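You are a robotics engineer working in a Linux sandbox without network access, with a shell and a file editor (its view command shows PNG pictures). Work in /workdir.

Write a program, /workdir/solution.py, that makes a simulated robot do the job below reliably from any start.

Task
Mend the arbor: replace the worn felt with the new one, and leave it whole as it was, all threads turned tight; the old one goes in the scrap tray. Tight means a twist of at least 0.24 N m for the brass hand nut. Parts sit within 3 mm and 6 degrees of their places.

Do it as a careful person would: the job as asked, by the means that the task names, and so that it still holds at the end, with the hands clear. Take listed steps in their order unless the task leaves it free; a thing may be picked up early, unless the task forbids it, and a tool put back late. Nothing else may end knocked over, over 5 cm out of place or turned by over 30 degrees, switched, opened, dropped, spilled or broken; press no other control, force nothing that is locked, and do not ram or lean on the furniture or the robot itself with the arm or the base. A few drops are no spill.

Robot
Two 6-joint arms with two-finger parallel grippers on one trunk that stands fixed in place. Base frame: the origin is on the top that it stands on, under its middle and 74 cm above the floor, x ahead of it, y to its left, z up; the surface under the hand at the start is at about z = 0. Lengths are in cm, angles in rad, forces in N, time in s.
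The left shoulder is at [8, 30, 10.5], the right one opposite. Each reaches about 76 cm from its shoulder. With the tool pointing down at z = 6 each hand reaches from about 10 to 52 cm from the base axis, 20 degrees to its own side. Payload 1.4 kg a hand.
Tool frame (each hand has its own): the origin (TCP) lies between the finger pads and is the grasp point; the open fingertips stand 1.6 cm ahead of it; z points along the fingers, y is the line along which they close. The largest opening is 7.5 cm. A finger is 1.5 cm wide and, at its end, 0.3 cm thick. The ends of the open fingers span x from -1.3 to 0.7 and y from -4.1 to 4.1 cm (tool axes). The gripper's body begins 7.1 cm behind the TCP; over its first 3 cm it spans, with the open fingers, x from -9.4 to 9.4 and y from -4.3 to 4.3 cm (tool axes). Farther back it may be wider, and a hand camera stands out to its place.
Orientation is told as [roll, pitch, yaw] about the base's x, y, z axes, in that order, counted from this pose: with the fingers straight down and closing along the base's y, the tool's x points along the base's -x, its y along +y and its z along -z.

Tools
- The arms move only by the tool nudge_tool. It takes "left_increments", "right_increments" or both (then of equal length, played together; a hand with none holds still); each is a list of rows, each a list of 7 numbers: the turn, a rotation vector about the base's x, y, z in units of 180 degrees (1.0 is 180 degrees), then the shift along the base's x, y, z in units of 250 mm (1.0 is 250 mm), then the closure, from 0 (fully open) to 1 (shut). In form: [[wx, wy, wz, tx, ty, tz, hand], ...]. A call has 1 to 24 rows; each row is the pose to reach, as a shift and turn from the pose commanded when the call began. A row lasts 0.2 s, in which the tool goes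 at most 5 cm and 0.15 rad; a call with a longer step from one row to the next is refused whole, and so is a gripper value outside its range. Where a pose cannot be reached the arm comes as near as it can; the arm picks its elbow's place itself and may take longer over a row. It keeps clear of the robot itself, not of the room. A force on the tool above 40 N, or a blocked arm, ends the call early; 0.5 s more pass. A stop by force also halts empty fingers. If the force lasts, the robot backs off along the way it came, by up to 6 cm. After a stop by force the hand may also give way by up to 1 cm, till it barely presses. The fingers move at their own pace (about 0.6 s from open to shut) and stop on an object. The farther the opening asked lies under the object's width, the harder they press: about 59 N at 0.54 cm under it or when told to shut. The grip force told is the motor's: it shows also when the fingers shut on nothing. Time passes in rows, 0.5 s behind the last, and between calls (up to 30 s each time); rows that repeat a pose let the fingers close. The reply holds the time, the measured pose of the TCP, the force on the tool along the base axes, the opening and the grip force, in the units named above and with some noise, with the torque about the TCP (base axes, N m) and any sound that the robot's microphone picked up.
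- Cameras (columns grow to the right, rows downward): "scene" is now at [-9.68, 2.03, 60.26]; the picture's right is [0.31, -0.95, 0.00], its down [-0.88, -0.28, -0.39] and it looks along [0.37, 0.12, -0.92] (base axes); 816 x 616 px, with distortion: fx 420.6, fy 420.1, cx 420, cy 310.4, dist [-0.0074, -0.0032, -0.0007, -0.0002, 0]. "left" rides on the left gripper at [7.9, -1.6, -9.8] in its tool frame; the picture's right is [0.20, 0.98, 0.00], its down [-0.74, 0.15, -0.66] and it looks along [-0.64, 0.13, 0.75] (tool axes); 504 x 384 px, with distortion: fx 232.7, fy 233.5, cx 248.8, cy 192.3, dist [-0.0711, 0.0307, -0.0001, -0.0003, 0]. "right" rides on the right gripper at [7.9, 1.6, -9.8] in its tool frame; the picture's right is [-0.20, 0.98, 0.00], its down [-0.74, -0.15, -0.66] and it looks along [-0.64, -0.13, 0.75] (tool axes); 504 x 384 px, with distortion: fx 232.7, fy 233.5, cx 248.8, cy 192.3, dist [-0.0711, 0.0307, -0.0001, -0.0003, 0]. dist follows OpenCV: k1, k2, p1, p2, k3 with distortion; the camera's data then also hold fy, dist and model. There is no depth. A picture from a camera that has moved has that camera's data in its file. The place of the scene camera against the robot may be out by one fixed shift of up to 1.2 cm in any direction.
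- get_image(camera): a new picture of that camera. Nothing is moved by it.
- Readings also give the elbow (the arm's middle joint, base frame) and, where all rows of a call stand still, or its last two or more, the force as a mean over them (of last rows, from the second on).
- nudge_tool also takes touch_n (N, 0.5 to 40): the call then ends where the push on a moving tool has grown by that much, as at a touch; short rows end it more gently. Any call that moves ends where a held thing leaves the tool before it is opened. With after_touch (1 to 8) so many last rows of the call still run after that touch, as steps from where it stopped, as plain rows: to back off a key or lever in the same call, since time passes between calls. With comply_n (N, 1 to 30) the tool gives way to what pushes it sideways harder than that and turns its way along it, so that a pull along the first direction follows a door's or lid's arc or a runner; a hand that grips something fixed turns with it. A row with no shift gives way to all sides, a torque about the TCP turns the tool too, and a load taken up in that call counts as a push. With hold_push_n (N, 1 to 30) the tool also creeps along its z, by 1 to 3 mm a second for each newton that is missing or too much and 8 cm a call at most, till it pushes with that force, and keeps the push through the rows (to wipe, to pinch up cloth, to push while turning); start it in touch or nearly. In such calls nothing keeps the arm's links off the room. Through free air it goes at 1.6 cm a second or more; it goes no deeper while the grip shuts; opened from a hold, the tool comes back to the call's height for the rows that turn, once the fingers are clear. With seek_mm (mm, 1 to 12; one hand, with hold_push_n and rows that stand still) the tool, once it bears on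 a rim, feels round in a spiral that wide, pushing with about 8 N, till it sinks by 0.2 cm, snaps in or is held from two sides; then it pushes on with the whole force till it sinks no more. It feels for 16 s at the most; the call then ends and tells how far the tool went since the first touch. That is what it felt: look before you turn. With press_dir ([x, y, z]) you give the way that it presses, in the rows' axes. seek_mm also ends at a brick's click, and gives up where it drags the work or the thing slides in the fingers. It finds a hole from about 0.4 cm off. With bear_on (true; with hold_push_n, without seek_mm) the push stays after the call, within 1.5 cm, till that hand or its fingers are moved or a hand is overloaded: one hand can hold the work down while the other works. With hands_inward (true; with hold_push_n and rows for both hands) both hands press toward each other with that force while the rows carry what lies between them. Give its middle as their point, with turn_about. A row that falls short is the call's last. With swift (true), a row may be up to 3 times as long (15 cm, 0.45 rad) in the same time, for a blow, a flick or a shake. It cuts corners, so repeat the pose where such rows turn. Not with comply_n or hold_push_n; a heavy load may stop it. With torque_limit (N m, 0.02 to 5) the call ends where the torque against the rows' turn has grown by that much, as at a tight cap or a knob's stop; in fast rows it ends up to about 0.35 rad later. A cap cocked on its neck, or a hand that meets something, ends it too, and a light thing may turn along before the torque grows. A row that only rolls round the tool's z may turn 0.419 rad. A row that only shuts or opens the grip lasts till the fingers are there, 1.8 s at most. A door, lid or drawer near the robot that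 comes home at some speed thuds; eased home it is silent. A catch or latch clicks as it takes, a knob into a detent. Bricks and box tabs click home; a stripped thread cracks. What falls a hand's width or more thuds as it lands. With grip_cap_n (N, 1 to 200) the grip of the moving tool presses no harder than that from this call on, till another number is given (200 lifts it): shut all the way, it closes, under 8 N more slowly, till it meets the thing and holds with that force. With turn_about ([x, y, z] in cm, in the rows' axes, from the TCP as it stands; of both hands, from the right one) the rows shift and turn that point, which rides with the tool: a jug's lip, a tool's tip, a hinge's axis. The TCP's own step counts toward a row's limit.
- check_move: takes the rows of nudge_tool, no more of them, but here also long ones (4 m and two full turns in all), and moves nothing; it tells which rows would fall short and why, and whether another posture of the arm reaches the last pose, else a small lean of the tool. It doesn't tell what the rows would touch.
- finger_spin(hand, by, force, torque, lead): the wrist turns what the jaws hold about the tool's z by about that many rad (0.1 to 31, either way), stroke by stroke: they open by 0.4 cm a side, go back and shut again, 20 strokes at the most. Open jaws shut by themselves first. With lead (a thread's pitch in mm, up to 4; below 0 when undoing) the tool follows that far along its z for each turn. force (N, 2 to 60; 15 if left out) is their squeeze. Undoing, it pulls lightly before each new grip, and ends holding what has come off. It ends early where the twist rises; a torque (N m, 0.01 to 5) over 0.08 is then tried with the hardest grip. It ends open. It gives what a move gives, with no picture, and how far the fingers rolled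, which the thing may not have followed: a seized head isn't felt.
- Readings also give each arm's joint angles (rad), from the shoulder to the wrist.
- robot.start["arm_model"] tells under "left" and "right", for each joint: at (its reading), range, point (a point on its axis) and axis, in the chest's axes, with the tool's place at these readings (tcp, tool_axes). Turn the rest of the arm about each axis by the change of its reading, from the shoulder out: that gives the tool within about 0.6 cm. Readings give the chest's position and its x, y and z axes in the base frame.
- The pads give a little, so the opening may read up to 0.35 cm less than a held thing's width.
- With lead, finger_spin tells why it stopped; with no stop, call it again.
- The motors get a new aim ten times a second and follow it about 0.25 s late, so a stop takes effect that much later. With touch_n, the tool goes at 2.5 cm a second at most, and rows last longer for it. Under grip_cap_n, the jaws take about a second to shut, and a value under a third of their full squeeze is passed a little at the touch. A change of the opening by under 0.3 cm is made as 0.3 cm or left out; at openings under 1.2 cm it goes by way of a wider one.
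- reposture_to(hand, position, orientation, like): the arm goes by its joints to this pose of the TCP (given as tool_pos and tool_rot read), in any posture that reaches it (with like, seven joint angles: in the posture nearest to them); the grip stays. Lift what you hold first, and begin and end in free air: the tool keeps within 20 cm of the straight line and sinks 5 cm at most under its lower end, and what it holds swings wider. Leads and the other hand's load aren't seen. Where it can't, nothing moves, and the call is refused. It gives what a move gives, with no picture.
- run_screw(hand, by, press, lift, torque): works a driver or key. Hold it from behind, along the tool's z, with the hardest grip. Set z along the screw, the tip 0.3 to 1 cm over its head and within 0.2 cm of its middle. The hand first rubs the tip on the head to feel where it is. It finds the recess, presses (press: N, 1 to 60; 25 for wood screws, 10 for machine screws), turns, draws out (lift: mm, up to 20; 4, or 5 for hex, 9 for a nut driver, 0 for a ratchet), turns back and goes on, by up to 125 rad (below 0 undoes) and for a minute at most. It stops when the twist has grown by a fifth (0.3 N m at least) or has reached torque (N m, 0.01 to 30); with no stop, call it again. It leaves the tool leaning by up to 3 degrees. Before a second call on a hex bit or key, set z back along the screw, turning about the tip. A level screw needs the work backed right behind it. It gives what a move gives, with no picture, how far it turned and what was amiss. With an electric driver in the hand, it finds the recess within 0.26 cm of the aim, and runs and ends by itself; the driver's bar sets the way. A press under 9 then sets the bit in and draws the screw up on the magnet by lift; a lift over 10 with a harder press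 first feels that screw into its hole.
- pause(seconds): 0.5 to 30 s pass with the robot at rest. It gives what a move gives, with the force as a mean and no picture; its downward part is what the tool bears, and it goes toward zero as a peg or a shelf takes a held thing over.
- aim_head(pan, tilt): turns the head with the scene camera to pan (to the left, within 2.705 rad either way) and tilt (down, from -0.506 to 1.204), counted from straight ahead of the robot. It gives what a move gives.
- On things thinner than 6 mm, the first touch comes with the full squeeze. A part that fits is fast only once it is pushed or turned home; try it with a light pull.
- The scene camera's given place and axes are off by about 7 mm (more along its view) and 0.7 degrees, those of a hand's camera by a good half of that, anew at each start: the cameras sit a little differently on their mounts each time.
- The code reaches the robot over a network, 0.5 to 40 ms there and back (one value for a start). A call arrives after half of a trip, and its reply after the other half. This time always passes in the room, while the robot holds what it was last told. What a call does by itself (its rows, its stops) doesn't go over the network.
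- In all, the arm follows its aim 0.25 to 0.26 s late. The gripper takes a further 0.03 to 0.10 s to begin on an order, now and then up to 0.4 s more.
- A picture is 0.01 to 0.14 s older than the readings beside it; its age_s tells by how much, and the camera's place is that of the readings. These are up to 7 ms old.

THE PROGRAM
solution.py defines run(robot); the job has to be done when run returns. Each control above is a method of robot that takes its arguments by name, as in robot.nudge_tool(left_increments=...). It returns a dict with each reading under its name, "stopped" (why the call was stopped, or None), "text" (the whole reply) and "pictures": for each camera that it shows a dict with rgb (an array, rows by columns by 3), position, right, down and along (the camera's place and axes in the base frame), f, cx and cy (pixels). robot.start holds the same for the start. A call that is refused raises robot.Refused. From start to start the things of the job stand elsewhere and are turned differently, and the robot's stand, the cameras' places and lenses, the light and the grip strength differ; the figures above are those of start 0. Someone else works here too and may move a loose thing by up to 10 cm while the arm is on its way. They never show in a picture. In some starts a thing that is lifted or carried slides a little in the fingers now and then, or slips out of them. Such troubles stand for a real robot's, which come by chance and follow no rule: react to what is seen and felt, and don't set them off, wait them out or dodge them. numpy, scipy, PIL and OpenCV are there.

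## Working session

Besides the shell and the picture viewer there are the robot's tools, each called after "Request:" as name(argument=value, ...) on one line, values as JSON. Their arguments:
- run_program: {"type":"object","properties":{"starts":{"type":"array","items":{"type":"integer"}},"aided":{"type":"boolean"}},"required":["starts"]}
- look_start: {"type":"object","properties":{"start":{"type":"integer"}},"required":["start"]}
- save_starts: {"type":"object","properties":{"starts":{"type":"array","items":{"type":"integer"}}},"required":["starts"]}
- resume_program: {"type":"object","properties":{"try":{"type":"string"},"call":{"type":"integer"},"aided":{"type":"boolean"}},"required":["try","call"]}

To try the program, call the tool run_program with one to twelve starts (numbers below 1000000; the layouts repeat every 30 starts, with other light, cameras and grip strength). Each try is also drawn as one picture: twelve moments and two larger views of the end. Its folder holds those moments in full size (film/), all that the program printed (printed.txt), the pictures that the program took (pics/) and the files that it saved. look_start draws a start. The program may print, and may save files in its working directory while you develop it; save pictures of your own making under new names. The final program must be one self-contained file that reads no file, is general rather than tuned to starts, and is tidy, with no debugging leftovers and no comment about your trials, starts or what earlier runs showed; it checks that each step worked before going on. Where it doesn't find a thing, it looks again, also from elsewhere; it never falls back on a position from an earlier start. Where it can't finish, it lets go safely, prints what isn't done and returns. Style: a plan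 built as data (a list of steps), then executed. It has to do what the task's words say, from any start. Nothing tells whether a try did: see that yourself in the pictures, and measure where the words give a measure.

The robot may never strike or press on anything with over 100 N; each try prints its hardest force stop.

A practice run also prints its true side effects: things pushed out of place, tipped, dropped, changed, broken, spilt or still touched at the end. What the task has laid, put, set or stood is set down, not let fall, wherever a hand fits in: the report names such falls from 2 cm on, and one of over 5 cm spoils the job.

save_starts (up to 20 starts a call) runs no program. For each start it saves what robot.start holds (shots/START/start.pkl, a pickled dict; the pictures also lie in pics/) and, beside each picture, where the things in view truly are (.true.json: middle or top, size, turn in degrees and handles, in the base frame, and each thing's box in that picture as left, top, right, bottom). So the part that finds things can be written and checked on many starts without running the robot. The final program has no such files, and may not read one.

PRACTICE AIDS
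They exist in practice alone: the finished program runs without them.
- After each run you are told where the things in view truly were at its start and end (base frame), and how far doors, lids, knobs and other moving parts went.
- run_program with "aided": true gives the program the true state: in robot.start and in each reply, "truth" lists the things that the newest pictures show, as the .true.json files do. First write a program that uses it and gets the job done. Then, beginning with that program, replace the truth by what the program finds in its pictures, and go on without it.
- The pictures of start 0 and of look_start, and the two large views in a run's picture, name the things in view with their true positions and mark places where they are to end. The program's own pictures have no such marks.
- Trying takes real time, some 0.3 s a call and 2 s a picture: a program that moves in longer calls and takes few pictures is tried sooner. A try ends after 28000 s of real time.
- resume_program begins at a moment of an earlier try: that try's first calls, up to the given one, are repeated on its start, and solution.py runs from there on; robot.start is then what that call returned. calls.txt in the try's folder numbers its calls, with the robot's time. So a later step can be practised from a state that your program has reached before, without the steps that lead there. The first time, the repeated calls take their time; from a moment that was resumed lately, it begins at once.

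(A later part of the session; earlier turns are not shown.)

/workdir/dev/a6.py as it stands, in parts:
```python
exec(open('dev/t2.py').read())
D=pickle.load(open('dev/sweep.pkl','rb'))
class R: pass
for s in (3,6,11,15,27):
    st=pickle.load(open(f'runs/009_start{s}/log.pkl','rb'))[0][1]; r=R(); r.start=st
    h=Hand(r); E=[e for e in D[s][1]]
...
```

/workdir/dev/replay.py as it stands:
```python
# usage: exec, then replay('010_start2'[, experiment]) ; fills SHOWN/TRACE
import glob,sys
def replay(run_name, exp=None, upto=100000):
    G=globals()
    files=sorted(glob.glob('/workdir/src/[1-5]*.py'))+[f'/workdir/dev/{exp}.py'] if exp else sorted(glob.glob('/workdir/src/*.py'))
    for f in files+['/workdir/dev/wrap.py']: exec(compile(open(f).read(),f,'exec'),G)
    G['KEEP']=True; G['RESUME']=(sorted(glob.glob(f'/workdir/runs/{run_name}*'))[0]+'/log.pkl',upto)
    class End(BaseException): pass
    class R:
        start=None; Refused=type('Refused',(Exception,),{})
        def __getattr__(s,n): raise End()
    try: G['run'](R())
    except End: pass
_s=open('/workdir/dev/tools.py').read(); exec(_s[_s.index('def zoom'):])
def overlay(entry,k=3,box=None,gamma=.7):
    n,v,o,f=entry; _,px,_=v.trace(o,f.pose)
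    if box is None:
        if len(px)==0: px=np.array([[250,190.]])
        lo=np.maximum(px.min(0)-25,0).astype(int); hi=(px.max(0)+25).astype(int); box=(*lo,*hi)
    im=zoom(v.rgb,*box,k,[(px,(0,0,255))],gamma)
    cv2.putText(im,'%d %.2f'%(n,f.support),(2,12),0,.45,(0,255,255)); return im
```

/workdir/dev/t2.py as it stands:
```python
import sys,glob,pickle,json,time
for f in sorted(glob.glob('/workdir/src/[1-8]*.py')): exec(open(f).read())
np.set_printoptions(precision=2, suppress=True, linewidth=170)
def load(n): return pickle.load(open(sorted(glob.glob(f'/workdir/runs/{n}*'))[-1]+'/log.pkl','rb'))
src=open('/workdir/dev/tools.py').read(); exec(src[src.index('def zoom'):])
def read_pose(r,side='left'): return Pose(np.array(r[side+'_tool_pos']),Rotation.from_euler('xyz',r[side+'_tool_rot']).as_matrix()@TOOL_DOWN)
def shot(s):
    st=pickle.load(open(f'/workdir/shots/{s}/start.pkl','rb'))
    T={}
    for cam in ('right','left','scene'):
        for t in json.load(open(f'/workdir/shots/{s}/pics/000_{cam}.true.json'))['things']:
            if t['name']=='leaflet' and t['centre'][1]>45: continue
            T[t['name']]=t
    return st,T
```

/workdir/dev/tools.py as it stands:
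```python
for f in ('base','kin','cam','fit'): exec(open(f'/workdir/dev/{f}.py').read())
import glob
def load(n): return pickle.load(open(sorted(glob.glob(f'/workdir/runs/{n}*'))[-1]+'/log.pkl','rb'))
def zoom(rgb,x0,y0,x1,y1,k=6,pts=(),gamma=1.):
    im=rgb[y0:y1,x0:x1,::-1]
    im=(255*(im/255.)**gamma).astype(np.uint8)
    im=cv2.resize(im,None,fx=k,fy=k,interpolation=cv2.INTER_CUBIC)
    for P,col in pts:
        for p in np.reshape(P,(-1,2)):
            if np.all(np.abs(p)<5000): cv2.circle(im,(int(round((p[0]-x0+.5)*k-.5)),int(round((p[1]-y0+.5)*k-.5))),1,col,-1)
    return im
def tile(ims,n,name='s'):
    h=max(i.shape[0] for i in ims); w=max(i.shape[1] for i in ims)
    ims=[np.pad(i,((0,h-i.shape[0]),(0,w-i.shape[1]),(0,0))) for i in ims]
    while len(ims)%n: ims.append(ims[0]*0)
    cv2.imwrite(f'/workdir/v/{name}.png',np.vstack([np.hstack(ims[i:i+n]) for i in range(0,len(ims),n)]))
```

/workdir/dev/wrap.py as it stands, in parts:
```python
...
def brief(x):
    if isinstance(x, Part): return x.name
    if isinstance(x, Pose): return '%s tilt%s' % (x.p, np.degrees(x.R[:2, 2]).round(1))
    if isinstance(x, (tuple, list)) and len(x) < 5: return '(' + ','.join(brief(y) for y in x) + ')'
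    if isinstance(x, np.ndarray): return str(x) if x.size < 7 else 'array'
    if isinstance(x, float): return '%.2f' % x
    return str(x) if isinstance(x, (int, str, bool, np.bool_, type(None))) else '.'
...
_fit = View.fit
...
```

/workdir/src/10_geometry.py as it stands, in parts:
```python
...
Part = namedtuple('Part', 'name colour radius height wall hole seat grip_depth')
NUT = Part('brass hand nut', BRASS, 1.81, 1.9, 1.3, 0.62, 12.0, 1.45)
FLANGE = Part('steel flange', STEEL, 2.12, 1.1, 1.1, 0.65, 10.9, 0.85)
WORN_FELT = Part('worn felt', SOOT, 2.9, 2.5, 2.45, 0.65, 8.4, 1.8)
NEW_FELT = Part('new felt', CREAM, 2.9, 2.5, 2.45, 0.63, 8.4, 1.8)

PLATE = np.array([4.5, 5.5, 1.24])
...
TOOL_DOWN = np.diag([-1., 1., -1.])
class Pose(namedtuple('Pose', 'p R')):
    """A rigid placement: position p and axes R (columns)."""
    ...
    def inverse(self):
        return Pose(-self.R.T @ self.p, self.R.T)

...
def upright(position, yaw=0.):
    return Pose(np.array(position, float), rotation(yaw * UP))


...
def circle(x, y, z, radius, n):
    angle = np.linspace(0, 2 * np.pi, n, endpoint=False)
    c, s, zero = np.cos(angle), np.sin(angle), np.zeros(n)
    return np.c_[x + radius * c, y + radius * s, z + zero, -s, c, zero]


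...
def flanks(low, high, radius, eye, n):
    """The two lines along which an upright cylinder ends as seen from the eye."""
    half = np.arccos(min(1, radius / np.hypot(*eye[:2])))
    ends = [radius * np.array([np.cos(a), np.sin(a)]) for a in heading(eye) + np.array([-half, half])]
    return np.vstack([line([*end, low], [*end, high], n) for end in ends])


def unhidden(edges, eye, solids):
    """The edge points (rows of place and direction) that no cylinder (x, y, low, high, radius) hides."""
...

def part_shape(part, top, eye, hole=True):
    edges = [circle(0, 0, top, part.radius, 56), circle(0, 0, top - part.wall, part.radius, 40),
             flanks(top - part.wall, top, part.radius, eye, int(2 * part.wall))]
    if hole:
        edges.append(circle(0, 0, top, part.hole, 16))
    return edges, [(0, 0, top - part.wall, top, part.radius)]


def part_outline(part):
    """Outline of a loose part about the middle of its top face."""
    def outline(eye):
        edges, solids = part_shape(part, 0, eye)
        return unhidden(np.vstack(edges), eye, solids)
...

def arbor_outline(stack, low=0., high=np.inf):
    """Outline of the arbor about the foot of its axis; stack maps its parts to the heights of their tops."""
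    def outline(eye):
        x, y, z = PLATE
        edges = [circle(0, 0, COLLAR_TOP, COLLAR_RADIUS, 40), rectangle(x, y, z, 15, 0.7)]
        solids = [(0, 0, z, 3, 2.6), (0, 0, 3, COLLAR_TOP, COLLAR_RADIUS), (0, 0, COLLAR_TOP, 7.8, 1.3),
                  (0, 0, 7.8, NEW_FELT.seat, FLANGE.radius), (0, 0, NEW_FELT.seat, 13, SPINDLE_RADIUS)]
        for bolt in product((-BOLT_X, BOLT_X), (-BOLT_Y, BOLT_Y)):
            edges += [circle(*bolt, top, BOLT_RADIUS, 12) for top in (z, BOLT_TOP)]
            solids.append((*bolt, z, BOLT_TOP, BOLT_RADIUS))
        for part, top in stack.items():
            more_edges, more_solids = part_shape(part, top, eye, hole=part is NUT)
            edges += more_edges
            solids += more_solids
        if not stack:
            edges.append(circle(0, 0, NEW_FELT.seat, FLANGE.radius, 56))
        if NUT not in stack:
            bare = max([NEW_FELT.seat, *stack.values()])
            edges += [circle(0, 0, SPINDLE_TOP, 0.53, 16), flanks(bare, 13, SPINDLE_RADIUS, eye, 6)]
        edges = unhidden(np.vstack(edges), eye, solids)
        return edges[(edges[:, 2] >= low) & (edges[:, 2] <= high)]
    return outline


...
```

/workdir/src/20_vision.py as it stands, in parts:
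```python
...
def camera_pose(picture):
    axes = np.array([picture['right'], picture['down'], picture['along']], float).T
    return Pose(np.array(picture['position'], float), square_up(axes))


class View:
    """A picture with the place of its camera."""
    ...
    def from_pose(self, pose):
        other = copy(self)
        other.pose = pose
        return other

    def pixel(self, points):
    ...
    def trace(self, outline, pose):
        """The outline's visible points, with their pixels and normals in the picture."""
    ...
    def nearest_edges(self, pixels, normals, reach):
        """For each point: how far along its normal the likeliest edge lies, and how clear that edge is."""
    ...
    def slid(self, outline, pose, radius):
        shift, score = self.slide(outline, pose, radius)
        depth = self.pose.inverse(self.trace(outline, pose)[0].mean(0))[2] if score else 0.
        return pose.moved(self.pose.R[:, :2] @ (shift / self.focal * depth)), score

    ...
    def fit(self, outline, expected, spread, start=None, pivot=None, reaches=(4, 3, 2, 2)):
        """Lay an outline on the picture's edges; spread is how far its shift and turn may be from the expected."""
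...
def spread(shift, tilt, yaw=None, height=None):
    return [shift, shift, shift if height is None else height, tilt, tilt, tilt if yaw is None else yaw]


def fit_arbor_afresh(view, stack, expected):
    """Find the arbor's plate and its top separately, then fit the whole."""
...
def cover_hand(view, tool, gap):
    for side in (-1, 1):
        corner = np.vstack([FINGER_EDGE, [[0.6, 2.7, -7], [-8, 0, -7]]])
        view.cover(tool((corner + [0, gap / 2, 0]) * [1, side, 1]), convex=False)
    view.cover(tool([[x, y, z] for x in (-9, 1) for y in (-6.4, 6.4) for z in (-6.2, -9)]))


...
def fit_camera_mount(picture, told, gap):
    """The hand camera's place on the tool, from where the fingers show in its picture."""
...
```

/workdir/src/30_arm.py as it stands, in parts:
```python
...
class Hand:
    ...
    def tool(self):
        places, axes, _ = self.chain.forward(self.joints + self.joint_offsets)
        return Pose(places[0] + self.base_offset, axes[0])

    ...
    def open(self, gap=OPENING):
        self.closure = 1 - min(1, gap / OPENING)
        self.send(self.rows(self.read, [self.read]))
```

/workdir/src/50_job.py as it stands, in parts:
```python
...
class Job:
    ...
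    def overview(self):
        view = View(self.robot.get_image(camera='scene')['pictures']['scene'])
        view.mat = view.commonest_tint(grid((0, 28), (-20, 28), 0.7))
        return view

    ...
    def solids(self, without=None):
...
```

View /workdir/v/s.png

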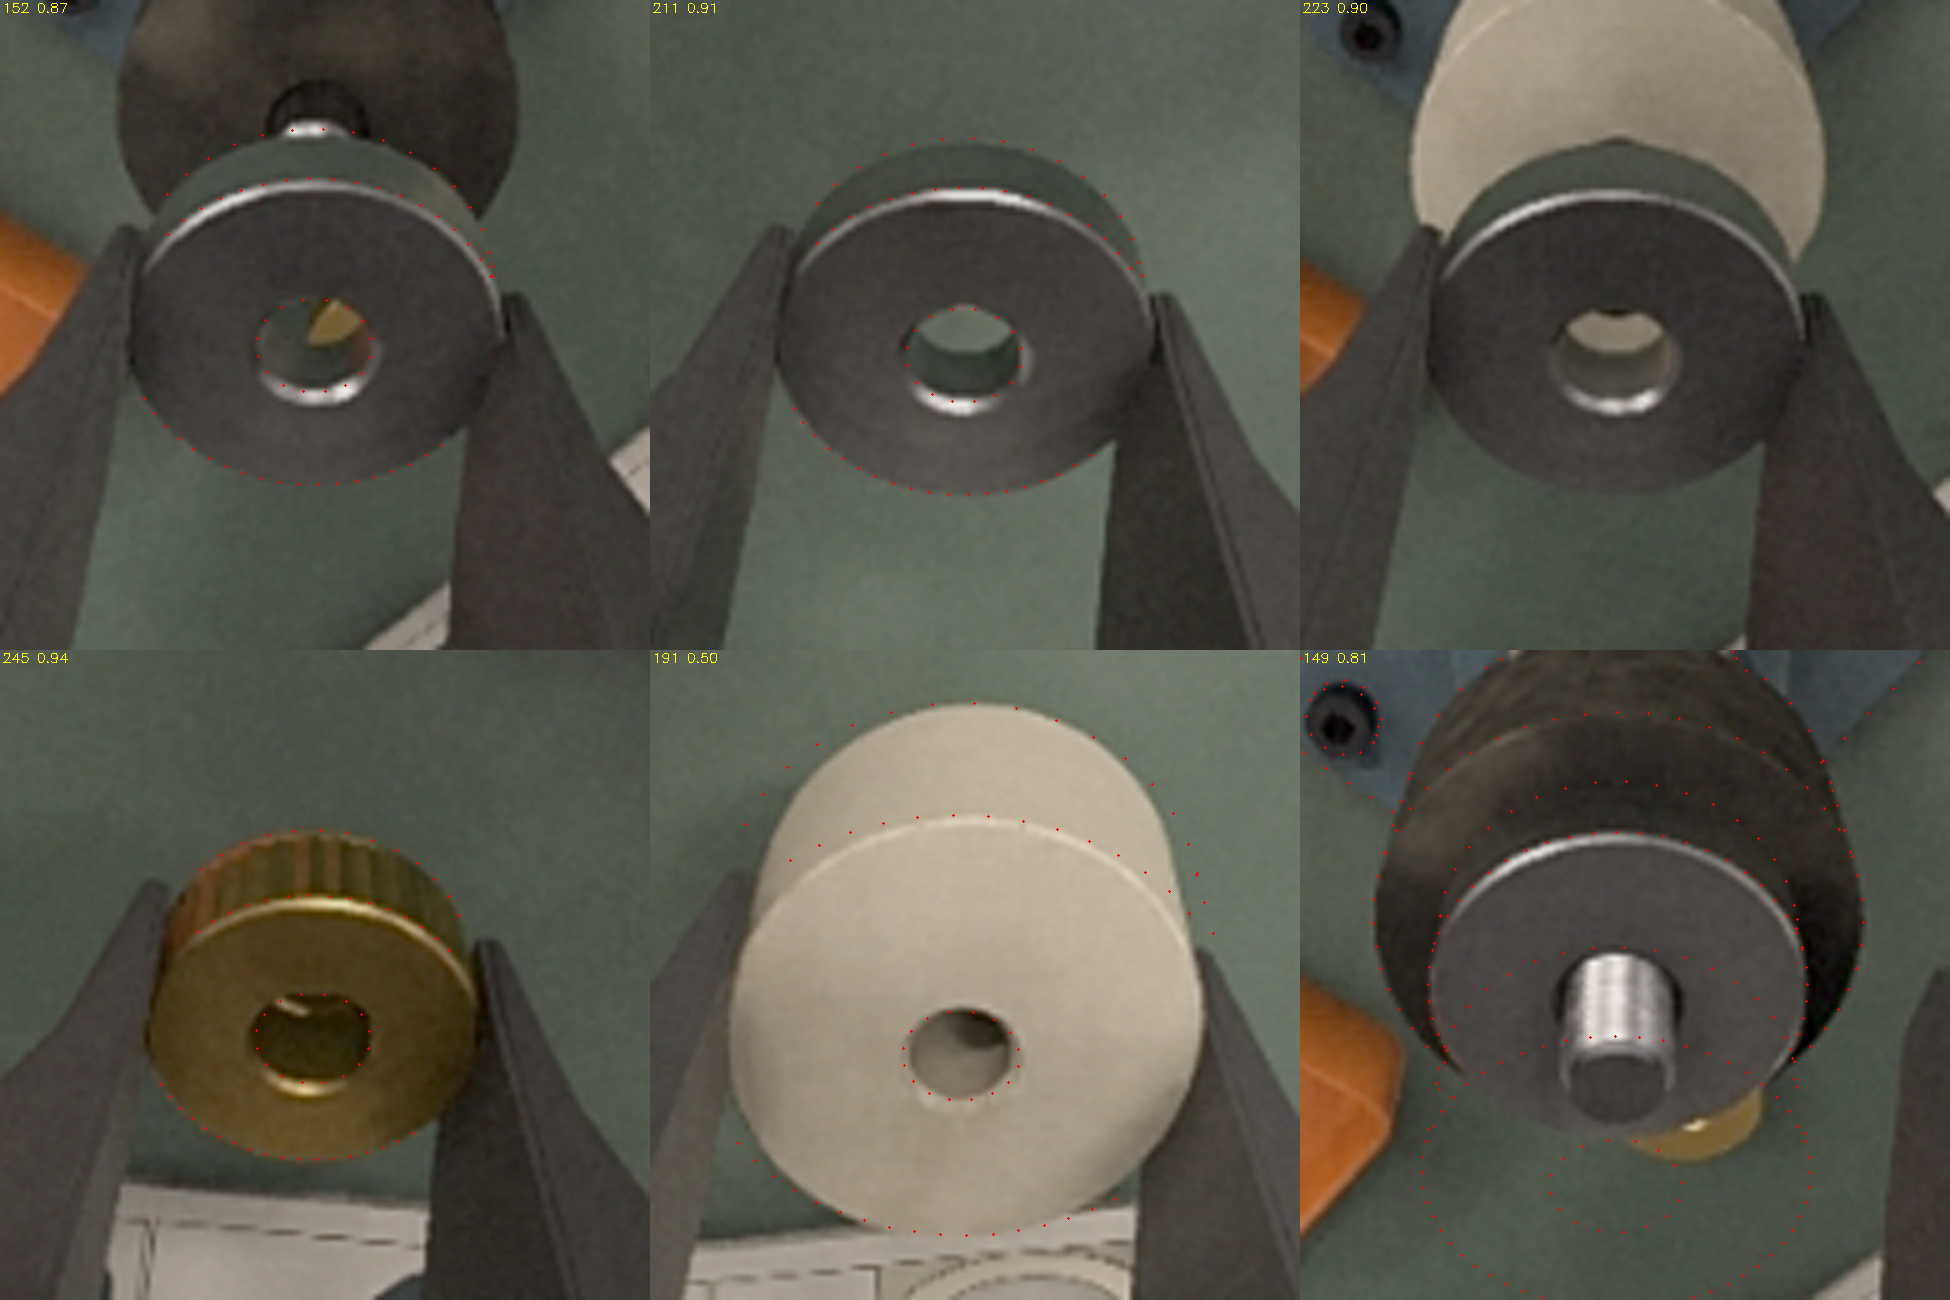

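```bash
cd /workdir; cat > dev/a7.py <<'E'
exec(open('/workdir/dev/replay.py').read())
replay('012_start2','x1')
from scipy.optimize import least_squares
def pick(n,k=0): return [e for e in SHOWN if e[0]==n][k]
def groups(part,x,eye):
    c,c2,hole,ch=x; R={NUT:1.8,FLANGE:2.1}.get(part,2.9); e=eye[:2]/np.hypot(*eye[:2])
    def arc(r,z,n,lo,hi):
        C=circle(0,0,z,r,n); d=C[:,:2]@e/r; return C[(d>lo)&(d<hi)]
    G={'near':arc(R,-c,72,.35,2),'side':arc(R,-c,72,-.35,.35),'far':arc(R,-c,72,-2,-.35),'low':arc(R,-part.wall+c2,72,.5,2),'hn':arc(hole,-ch,24,.3,2),'hs':arc(hole,-ch,24,-.3,.3),'hf':arc(hole,-ch,24,-2,-.3)}
    if part is FLANGE: G['thru']=arc(hole,-part.height+ch,24,-2,-.75)
    return G
for part,ns,x in ((FLANGE,(152,155,205,207,211,213,217,223),(.08,.1,.65,.08)),(NUT,(138,236,240,245,247),(.08,.05,.62,.08)),(NEW_FELT,(180,182,186),(.05,.05,.63,.05)),(WORN_FELT,(169,172),(.05,.05,.63,.05))):
    print(part.name)
    for n in ns:
        try: _,v,o,f=pick(n)
        except IndexError: continue
        v=v.from_pose(v.pose); v.open=np.ones_like(v.open)
        local=np.linalg.norm(f.pose.p)<2
        P=Pose(f.pose.p,TOOL_DOWN if local else np.eye(3))
        out=lambda eye: np.vstack(list(groups(part,x,eye).values()))
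        g=_fit(v,out,P,spread(.5,.002),reaches=(3,2,2,1.5)); g2=_fit(v,out,P,[.5,.5,.5,.01,.1,.01],reaches=(3,2,2,1.5))
        s=''
        for name in groups(part,x,P.inverse(v.pose.p)):
            _,px,nm=v.trace(lambda eye:groups(part,x,eye)[name],g.pose); off,cl=v.nearest_edges(px,nm,2)
            ctr=px.mean(0)*0+v.pixel(g.pose([0,0,0])); sg=np.sign(((px-ctr)*nm).sum(1)) if name not in('thru',) else np.sign(nm[:,1])
            s+=' %s %+.2f/%.1f'%(name,np.average(off*sg,weights=cl+1e-6),cl.mean())
        print(n,'old',f.pose.p,'new',g.pose.p,'free',brief(g2.pose) if local else '',s)
E
python3 dev/a7.py
```

```text
calls 266 real 12 cpu 12 troubles []
steel flange
152 old [-0.18  0.    0.86] new [-0.08 -0.01  0.66] free [-0.08 -0.01  0.65] tilt[-0.3  0.1]  near +0.00/1.0 side -0.11/0.9 far +0.03/1.0 low +0.00/1.0 hn -0.01/0.9 hs -0.37/1.0 hf -0.81/1.0 thru +0.02/0.9
155 old [-0.23  0.01  0.93] new [-0.1  -0.01  0.69] free [-0.1  -0.01  0.69] tilt[-0.  0.]  near -0.01/1.0 side -0.13/0.8 far +0.03/0.9 low +0.07/1.0 hn -0.02/1.0 hs -0.57/1.0 hf -0.79/1.0 thru -0.01/1.0
205 old [15.58 19.53  0.68] new [15.48 19.52  0.94] free   near -0.28/1.0 side -0.43/1.0 far +0.12/1.0 low +0.35/0.6 hn -0.33/1.0 hs -0.22/1.0 hf -0.35/1.0 thru +0.12/1.0
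207 old [15.51 19.46  0.82] new [15.42 19.45  1.02] free   near -0.19/1.0 side -0.13/1.0 far +0.10/1.0 low +0.45/0.6 hn +0.08/1.0 hs -0.78/1.0 hf -0.72/1.0 thru -0.22/1.0
211 old [-0.24  0.01  0.77] new [-0.11 -0.01  0.51] free [-0.1  -0.01  0.5 ] tilt[-0.3 -0.1]  near -0.04/0.9 side -0.25/0.8 far +0.02/0.9 low +0.05/1.0 hn -0.05/1.0 hs -0.68/1.0 hf -0.84/1.0 thru -0.10/1.0
213 old [-0.29  0.02  0.84] new [-0.12 -0.    0.53] free [-0.12 -0.    0.52] tilt[-0.  -0.1]  near +0.12/1.0 side -0.08/0.9 far +0.09/1.0 low -0.06/1.0 hn +0.07/1.0 hs -0.21/1.0 hf -0.67/1.0 thru +0.06/0.8
217 old [-0.3   0.03  0.86] new [-0.11 -0.    0.52] free [-0.11 -0.01  0.51] tilt[-0.1 -0.1]  near +0.06/1.0 side -0.10/1.0 far +0.07/1.0 low +0.04/1.0 hn -0.09/1.0 hs -0.85/0.8 hf -0.81/0.9 thru -0.03/1.0
223 old [-0.32  0.04  0.88] new [-0.11 -0.    0.52] free [-0.1  -0.01  0.5 ] tilt[-0.2 -0.1]  near +0.05/1.0 side -0.10/0.9 far +0.06/1.0 low +0.15/1.0 hn -0.26/0.9 hs +0.34/0.8 hf -0.80/0.9 thru -0.05/1.0
brass hand nut
138 old [-0.12 -0.    0.26] new [ 0.   -0.02  0.02] free [-0.   -0.02  0.03] tilt[0.2 0. ]  near -0.09/1.0 side -0.44/1.0 far +0.07/1.0 low +0.21/1.0 hn +0.42/1.0 hs +0.59/1.0 hf -0.08/1.0
236 old [26.   -1.31  1.82] new [25.92 -1.32  2.02] free   near -0.12/1.0 side -0.15/1.0 far +0.08/1.0 low +0.39/1.0 hn +0.30/1.0 hs +0.18/1.0 hf -0.13/1.0
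240 old [25.92 -1.32  1.85] new [25.84 -1.33  2.04] free   near -0.14/1.0 side -0.24/1.0 far +0.08/1.0 low +0.50/1.0 hn +0.16/1.0 hs +0.08/1.0 hf -0.13/1.0
245 old [-0.21 -0.    0.14] new [-0.15 -0.01 -0.01] free [-0.13 -0.02 -0.04] tilt[-0.5  0.1]  near -0.09/1.0 side -0.56/1.0 far -0.03/1.0 low +0.50/1.0 hn +0.65/1.0 hs +0.65/1.0 hf -0.03/1.0
247 old [-0.25  0.    0.19] new [-0.15 -0.01 -0.  ] free [-0.12 -0.01 -0.04] tilt[-0.8  0.1]  near -0.25/0.9 side -0.26/1.0 far +0.05/0.9 low +0.25/1.0 hn +0.59/0.8 hs +0.62/1.0 hf -0.10/0.9
new felt
180 old [24.18 18.13  2.25] new [24.17 18.14  2.32] free   near -0.22/1.0 side -0.03/1.0 far +0.05/1.0 low +0.12/1.0 hn +0.39/1.0 hs +0.25/1.0 hf -0.19/1.0
182 old [24.17 18.02  2.23] new [24.14 18.03  2.3 ] free   near -0.23/1.0 side -0.16/1.0 far +0.09/1.0 low +0.12/1.0 hn +0.63/1.0 hs +0.37/1.0 hf -0.45/1.0
186 old [24.15 18.01  2.25] new [24.12 18.02  2.32] free   near -0.37/1.0 side -0.09/1.0 far +0.08/1.0 low +0.08/1.0 hn +0.59/1.0 hs +0.15/1.0 hf -0.33/1.0
worn felt
169 old [-0.21 -0.   -0.14] new [-0.17 -0.01 -0.25] free [-0.17 -0.   -0.23] tilt[0.3 0.1]  near -0.03/0.8 side -0.05/0.9 far +0.08/0.9 low -0.02/1.0 hn +0.87/1.0 hs +0.51/1.0 hf -0.59/1.0
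172 old [-0.22 -0.   -0.12] new [-0.19 -0.01 -0.23] free [-0.19 -0.01 -0.22] tilt[0.3 0.1]  near +0.03/0.9 side -0.15/0.9 far +0.08/1.0 low +0.00/1.0 hn +1.08/0.9 hs +0.42/1.0 hf -0.52/1.0
```

```bash
cd /workdir; python3 - <<'E'
s=open('src/10_geometry.py').read()
a=s.index('def part_shape('); b=s.index('def arbor_outline(')
s=s[:a]+'''def wall_edges(part, top, eye):
    """The edges of a part's outer wall, and the solid that this wall is."""
    low, high = top - part.wall, top - RIM_BEVEL
    edges = [circle(0, 0, high, part.radius, 64), circle(0, 0, low, part.radius, 56), flanks(low, high, part.radius, eye, int(2 * part.wall))]
    return np.vstack(edges), (0, 0, low, high, part.radius)


def hole_edges(part, top, eye):
    """The mouth of a part's hole, and what shows of its other end."""
    mouth, end = (circle(0, 0, z, part.hole, 20) for z in (top - HOLE_BEVEL, top - part.height + HOLE_BEVEL))
    ray = eye - end[:, :3]
    at_mouth = end[:, :2] + ray[:, :2] / ray[:, 2:] * (part.height - 2 * HOLE_BEVEL)
    return np.vstack([mouth, end[np.linalg.norm(at_mouth, axis=1) < part.hole - 0.15]])


def part_outline(part, squash=1.):
    """Outline of a loose part about the middle of its top face, squashed along its y."""
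    def outline(eye):
        edges, solid = wall_edges(part, 0, eye)
        return np.vstack([unhidden(edges, eye, [solid]), hole_edges(part, 0, eye)]) * np.tile([1, squash, 1], 2)
    return outline


'''+s[b:]
s=s.replace('''        for part, top in stack.items():
            more_edges, more_solids = part_shape(part, top, eye, hole=part is NUT)
            edges += more_edges
            solids += more_solids
''','''        for wall, solid in (wall_edges(part, top, eye) for part, top in stack.items()):
            edges.append(wall)
            solids.append(solid)
''')
s=s.replace('''        edges = unhidden(np.vstack(edges), eye, solids)
        return edges[(edges''','''        edges = unhidden(np.vstack(edges), eye, solids)
        if NUT in stack:
            edges = np.vstack([edges, hole_edges(NUT, stack[NUT], eye)])
        return edges[(edges''')
s=s.replace("1.81, 1.9, 1.3, 0.62,","1.79, 1.9, 1.28, 0.64,").replace("2.12, 1.1, 1.1, 0.65,","2.1, 1.1, 1., 0.625,").replace("2.9, 2.5, 2.45, 0.65,","2.9, 2.5, 2.45, 0.64,").replace("2.9, 2.5, 2.45, 0.63,","2.9, 2.5, 2.45, 0.64,")
s=s.replace("\nPLATE = ","RIM_BEVEL, HOLE_BEVEL = 0.07, 0.11\n\nPLATE = ")
s=s.replace("    def outline(eye):\n        x, y, z = PLATE","    stack = dict(stack)\n\n    def outline(eye):\n        x, y, z = PLATE")
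open('src/10_geometry.py','w').write(s)
E
cat > dev/a8.py <<'E'
exec(open('dev/t2.py').read())
def sub(stack,lo,hi): return arbor_outline(stack,lo,hi)
def groupres(v,pose,outl):
    _,px,nm=v.trace(outl,pose)
    if len(px)<3: return 0,0
    off,cl=v.nearest_edges(px,nm,2); sg=np.sign(((px-px.mean(0))*nm).sum(1))
    return np.average(off*sg,weights=cl+1e-6), np.average(off*nm[:,1],weights=cl+1e-6)/np.mean(nm[:,1]**2)
stack={WORN_FELT:10.9,FLANGE:12.,NUT:13.9}; A=upright([19,7,0]); D=pickle.load(open('dev/sweep.pkl','rb'))
for s in (1,3,6,11,15,27):
    L=pickle.load(open(f'runs/009_start{s}/log.pkl','rb')); st=L[0][1]; given=read_pose(st).inverse@camera_pose(st['pictures']['left'])
    mount=fit_camera_mount(st['pictures']['left'],given,7.5).pose
    pics=[r for t,r in L if t=='arbor']
    for k in (0,2,6,9):
        pic=pics[k]['pictures']['left']; tool=camera_pose(pic)@given.inverse
        v=View(pic,tool@mount); cover_hand(v,tool,7.5)
        g=v.slid(arbor_outline(stack,high=2),A,26)[0]
        f=fit_arbor_afresh(v,stack,g)
        lo=v.fit(sub(stack,0,12),f.pose,spread(.3,.03),reaches=(2,2,2))
        nut=v.fit(part_outline(NUT),f.pose@upright([0,0,13.9]),spread(.3,.003),reaches=(2,2,2))
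        T=(tool.inverse@lo.pose)([0,0,13.9]); N=tool.inverse(nut.pose.p)
        print(s,k,round(f.support,2),'nut-lower (tool)',N-T,'all-lower',(tool.inverse@f.pose)([0,0,13.9])-T,' '.join('%s %+.2f %+.2f'%(n,*groupres(v,f.pose,sub(stack,a,b))) for n,a,b in (('plate',1.2,1.3),('bolt',1.5,1.6),('collar',5,6),('fb',8.4,8.5),('ft',10.8,10.9),('lt',11.9,12),('nb',12.6,12.65),('nt',13.82,14))))
E
python3 dev/a8.py
```

```text
1 0 0.85 nut-lower (tool) [ 0.07 -0.02 -0.14] all-lower [ 0.03 -0.01 -0.08] plate -0.05 -0.25 bolt -0.21 -0.20 collar +0.75 -0.79 fb -0.38 +0.45 ft -0.22 -0.08 lt +0.20 +0.08 nb +0.22 -0.52 nt +0.18 +0.09
1 2 0.72 nut-lower (tool) [-0.13  0.    0.11] all-lower [-0.13  0.02  0.08] plate +0.05 +0.25 bolt +0.17 +0.27 collar +0.00 +0.00 fb +0.62 -0.82 ft +0.20 -0.05 lt +0.06 +0.52 nb +0.38 -0.23 nt +0.10 -0.16
1 6 0.88 nut-lower (tool) [ 0.1  -0.02 -0.2 ] all-lower [ 0.05 -0.02 -0.12] plate -0.11 -0.18 bolt -0.15 -0.46 collar +0.46 -0.46 fb -0.21 +0.26 ft -0.23 +0.19 lt +0.26 -0.26 nb +0.25 -0.49 nt +0.09 +0.16
1 9 0.84 nut-lower (tool) [ 0.07 -0.02 -0.11] all-lower [ 0.03 -0.01 -0.05] plate -0.03 -0.22 bolt -0.18 -0.30 collar -0.21 +0.25 fb -0.36 +0.47 ft -0.10 -0.29 lt +0.22 +0.04 nb +0.63 -1.03 nt +0.16 +0.01
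3 0 0.84 nut-lower (tool) [ 0.08 -0.02 -0.19] all-lower [ 0.04 -0.01 -0.11] plate -0.22 -0.03 bolt -0.20 -0.53 collar +0.54 -0.55 fb -0.36 +0.48 ft -0.13 -0.16 lt +0.31 -0.08 nb +0.01 -0.11 nt +0.22 +0.16
3 2 0.88 nut-lower (tool) [ 0.09 -0.02 -0.22] all-lower [ 0.03 -0.01 -0.09] plate -0.05 -0.13 bolt -0.19 -0.37 collar +0.00 +0.00 fb -0.12 +0.05 ft -0.11 -0.00 lt +0.27 -0.24 nb +0.23 -0.53 nt +0.31 +0.17
3 6 0.85 nut-lower (tool) [ 0.11 -0.02 -0.25] all-lower [ 0.06 -0.01 -0.16] plate -0.13 -0.11 bolt -0.21 -0.36 collar +0.63 -0.67 fb -0.35 +0.39 ft -0.33 +0.17 lt +0.41 -0.51 nb +0.27 -0.65 nt +0.15 +0.21
3 9 0.85 nut-lower (tool) [ 0.11 -0.03 -0.17] all-lower [ 0.04 -0.01 -0.08] plate -0.08 -0.25 bolt -0.26 -0.56 collar +0.32 -0.32 fb -0.27 +0.35 ft -0.06 -0.22 lt +0.30 -0.16 nb +0.64 -0.82 nt +0.14 +0.11
6 0 0.85 nut-lower (tool) [ 0.11  0.   -0.21] all-lower [ 0.07  0.01 -0.15] plate -0.13 +0.03 bolt -0.38 -0.18 collar +0.57 -0.59 fb -0.41 +0.45 ft -0.33 -0.05 lt +0.26 -0.04 nb +0.13 -0.22 nt +0.19 +0.05
6 2 0.87 nut-lower (tool) [ 0.07 -0.05 -0.16] all-lower [ 0.03 -0.02 -0.08] plate -0.06 -0.06 bolt -0.19 -0.30 collar +0.33 -0.35 fb -0.41 +0.55 ft -0.12 +0.06 lt +0.34 -0.38 nb +0.41 -0.91 nt +0.14 +0.22
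6 6 0.86 nut-lower (tool) [ 0.06 -0.   -0.17] all-lower [ 0.03 -0.   -0.11] plate -0.10 -0.18 bolt -0.20 -0.37 collar +1.18 -1.18 fb -0.17 +0.14 ft -0.27 +0.14 lt +0.31 -0.28 nb +0.11 -0.34 nt +0.18 +0.09
6 9 0.86 nut-lower (tool) [ 0.11 -0.01 -0.15] all-lower [ 0.05 -0.01 -0.08] plate -0.02 -0.13 bolt -0.28 -0.22 collar +0.12 -0.11 fb -0.43 +0.52 ft -0.15 -0.20 lt +0.29 -0.01 nb +0.53 -0.83 nt +0.15 +0.03
11 0 0.87 nut-lower (tool) [ 0.1  -0.01 -0.17] all-lower [ 0.05 -0.01 -0.1 ] plate -0.10 -0.12 bolt -0.30 -0.32 collar +0.47 -0.47 fb -0.31 +0.42 ft -0.22 +0.02 lt +0.16 -0.04 nb +0.08 -0.27 nt +0.19 +0.05
11 2 0.9 nut-lower (tool) [ 0.04 -0.03 -0.1 ] all-lower [ 0.02 -0.01 -0.06] plate -0.18 -0.22 bolt -0.14 -0.33 collar +0.23 -0.22 fb -0.20 +0.25 ft -0.04 -0.16 lt +0.20 -0.21 nb +0.43 -0.80 nt +0.09 +0.17
11 6 0.89 nut-lower (tool) [ 0.05  0.   -0.13] all-lower [ 0.03  0.   -0.09] plate -0.09 -0.18 bolt -0.10 -0.22 collar +0.24 -0.24 fb -0.04 +0.01 ft -0.18 -0.05 lt +0.25 -0.29 nb +0.36 -0.62 nt -0.01 +0.19
11 9 0.84 nut-lower (tool) [ 0.08 -0.01 -0.11] all-lower [ 0.04 -0.   -0.06] plate -0.03 -0.29 bolt -0.28 -0.31 collar +0.16 -0.12 fb -0.10 +0.04 ft -0.07 -0.29 lt +0.21 +0.03 nb +0.49 -0.77 nt +0.16 +0.03
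15 0 0.86 nut-lower (tool) [ 0.13 -0.01 -0.22] all-lower [ 0.07 -0.   -0.13] plate -0.11 -0.07 bolt -0.38 -0.26 collar +0.33 -0.33 fb -0.40 +0.48 ft -0.17 -0.03 lt +0.27 +0.02 nb +0.10 -0.27 nt +0.24 +0.08
15 2 0.85 nut-lower (tool) [ 0.06 -0.04 -0.16] all-lower [ 0.03 -0.02 -0.09] plate -0.08 -0.11 bolt -0.19 -0.41 collar +0.44 -0.47 fb -0.19 +0.19 ft -0.27 +0.37 lt +0.34 -0.41 nb +0.54 -1.00 nt +0.11 +0.25
15 6 0.86 nut-lower (tool) [ 0.08 -0.01 -0.18] all-lower [ 0.05 -0.01 -0.12] plate -0.07 -0.18 bolt -0.17 -0.34 collar +0.59 -0.63 fb -0.35 +0.48 ft -0.29 +0.21 lt +0.36 -0.26 nb +0.28 -0.52 nt +0.13 +0.14
15 9 0.88 nut-lower (tool) [ 0.09 -0.01 -0.11] all-lower [ 0.05 -0.   -0.06] plate -0.04 -0.19 bolt -0.32 -0.21 collar +0.08 -0.05 fb -0.45 +0.58 ft -0.12 -0.08 lt +0.25 -0.02 nb +0.39 -0.73 nt +0.11 +0.04
27 0 0.88 nut-lower (tool) [ 0.07 -0.   -0.12] all-lower [ 0.03 -0.   -0.06] plate -0.06 -0.19 bolt -0.24 -0.13 collar +0.09 -0.08 fb -0.19 +0.18 ft -0.18 +0.01 lt +0.14 -0.01 nb +0.07 -0.22 nt +0.13 +0.00
27 2 0.92 nut-lower (tool) [ 0.06 -0.04 -0.14] all-lower [ 0.03 -0.02 -0.09] plate -0.18 -0.11 bolt -0.12 -0.41 collar +0.49 -0.50 fb -0.18 +0.32 ft -0.05 -0.07 lt +0.13 -0.17 nb +0.34 -0.69 nt +0.01 +0.14
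27 6 0.87 nut-lower (tool) [ 0.05  0.01 -0.12] all-lower [ 0.02  0.01 -0.07] plate -0.16 -0.18 bolt -0.13 -0.25 collar +0.97 -1.02 fb +0.07 -0.21 ft -0.19 +0.15 lt +0.13 -0.15 nb +0.37 -0.69 nt +0.05 +0.09
27 9 0.88 nut-lower (tool) [ 0.06 -0.   -0.08] all-lower [ 0.02 -0.   -0.03] plate -0.07 -0.25 bolt -0.25 -0.18 collar +0.04 +0.01 fb -0.26 +0.36 ft -0.05 -0.25 lt +0.10 +0.07 nb +0.42 -0.75 nt +0.11 +0.02
```

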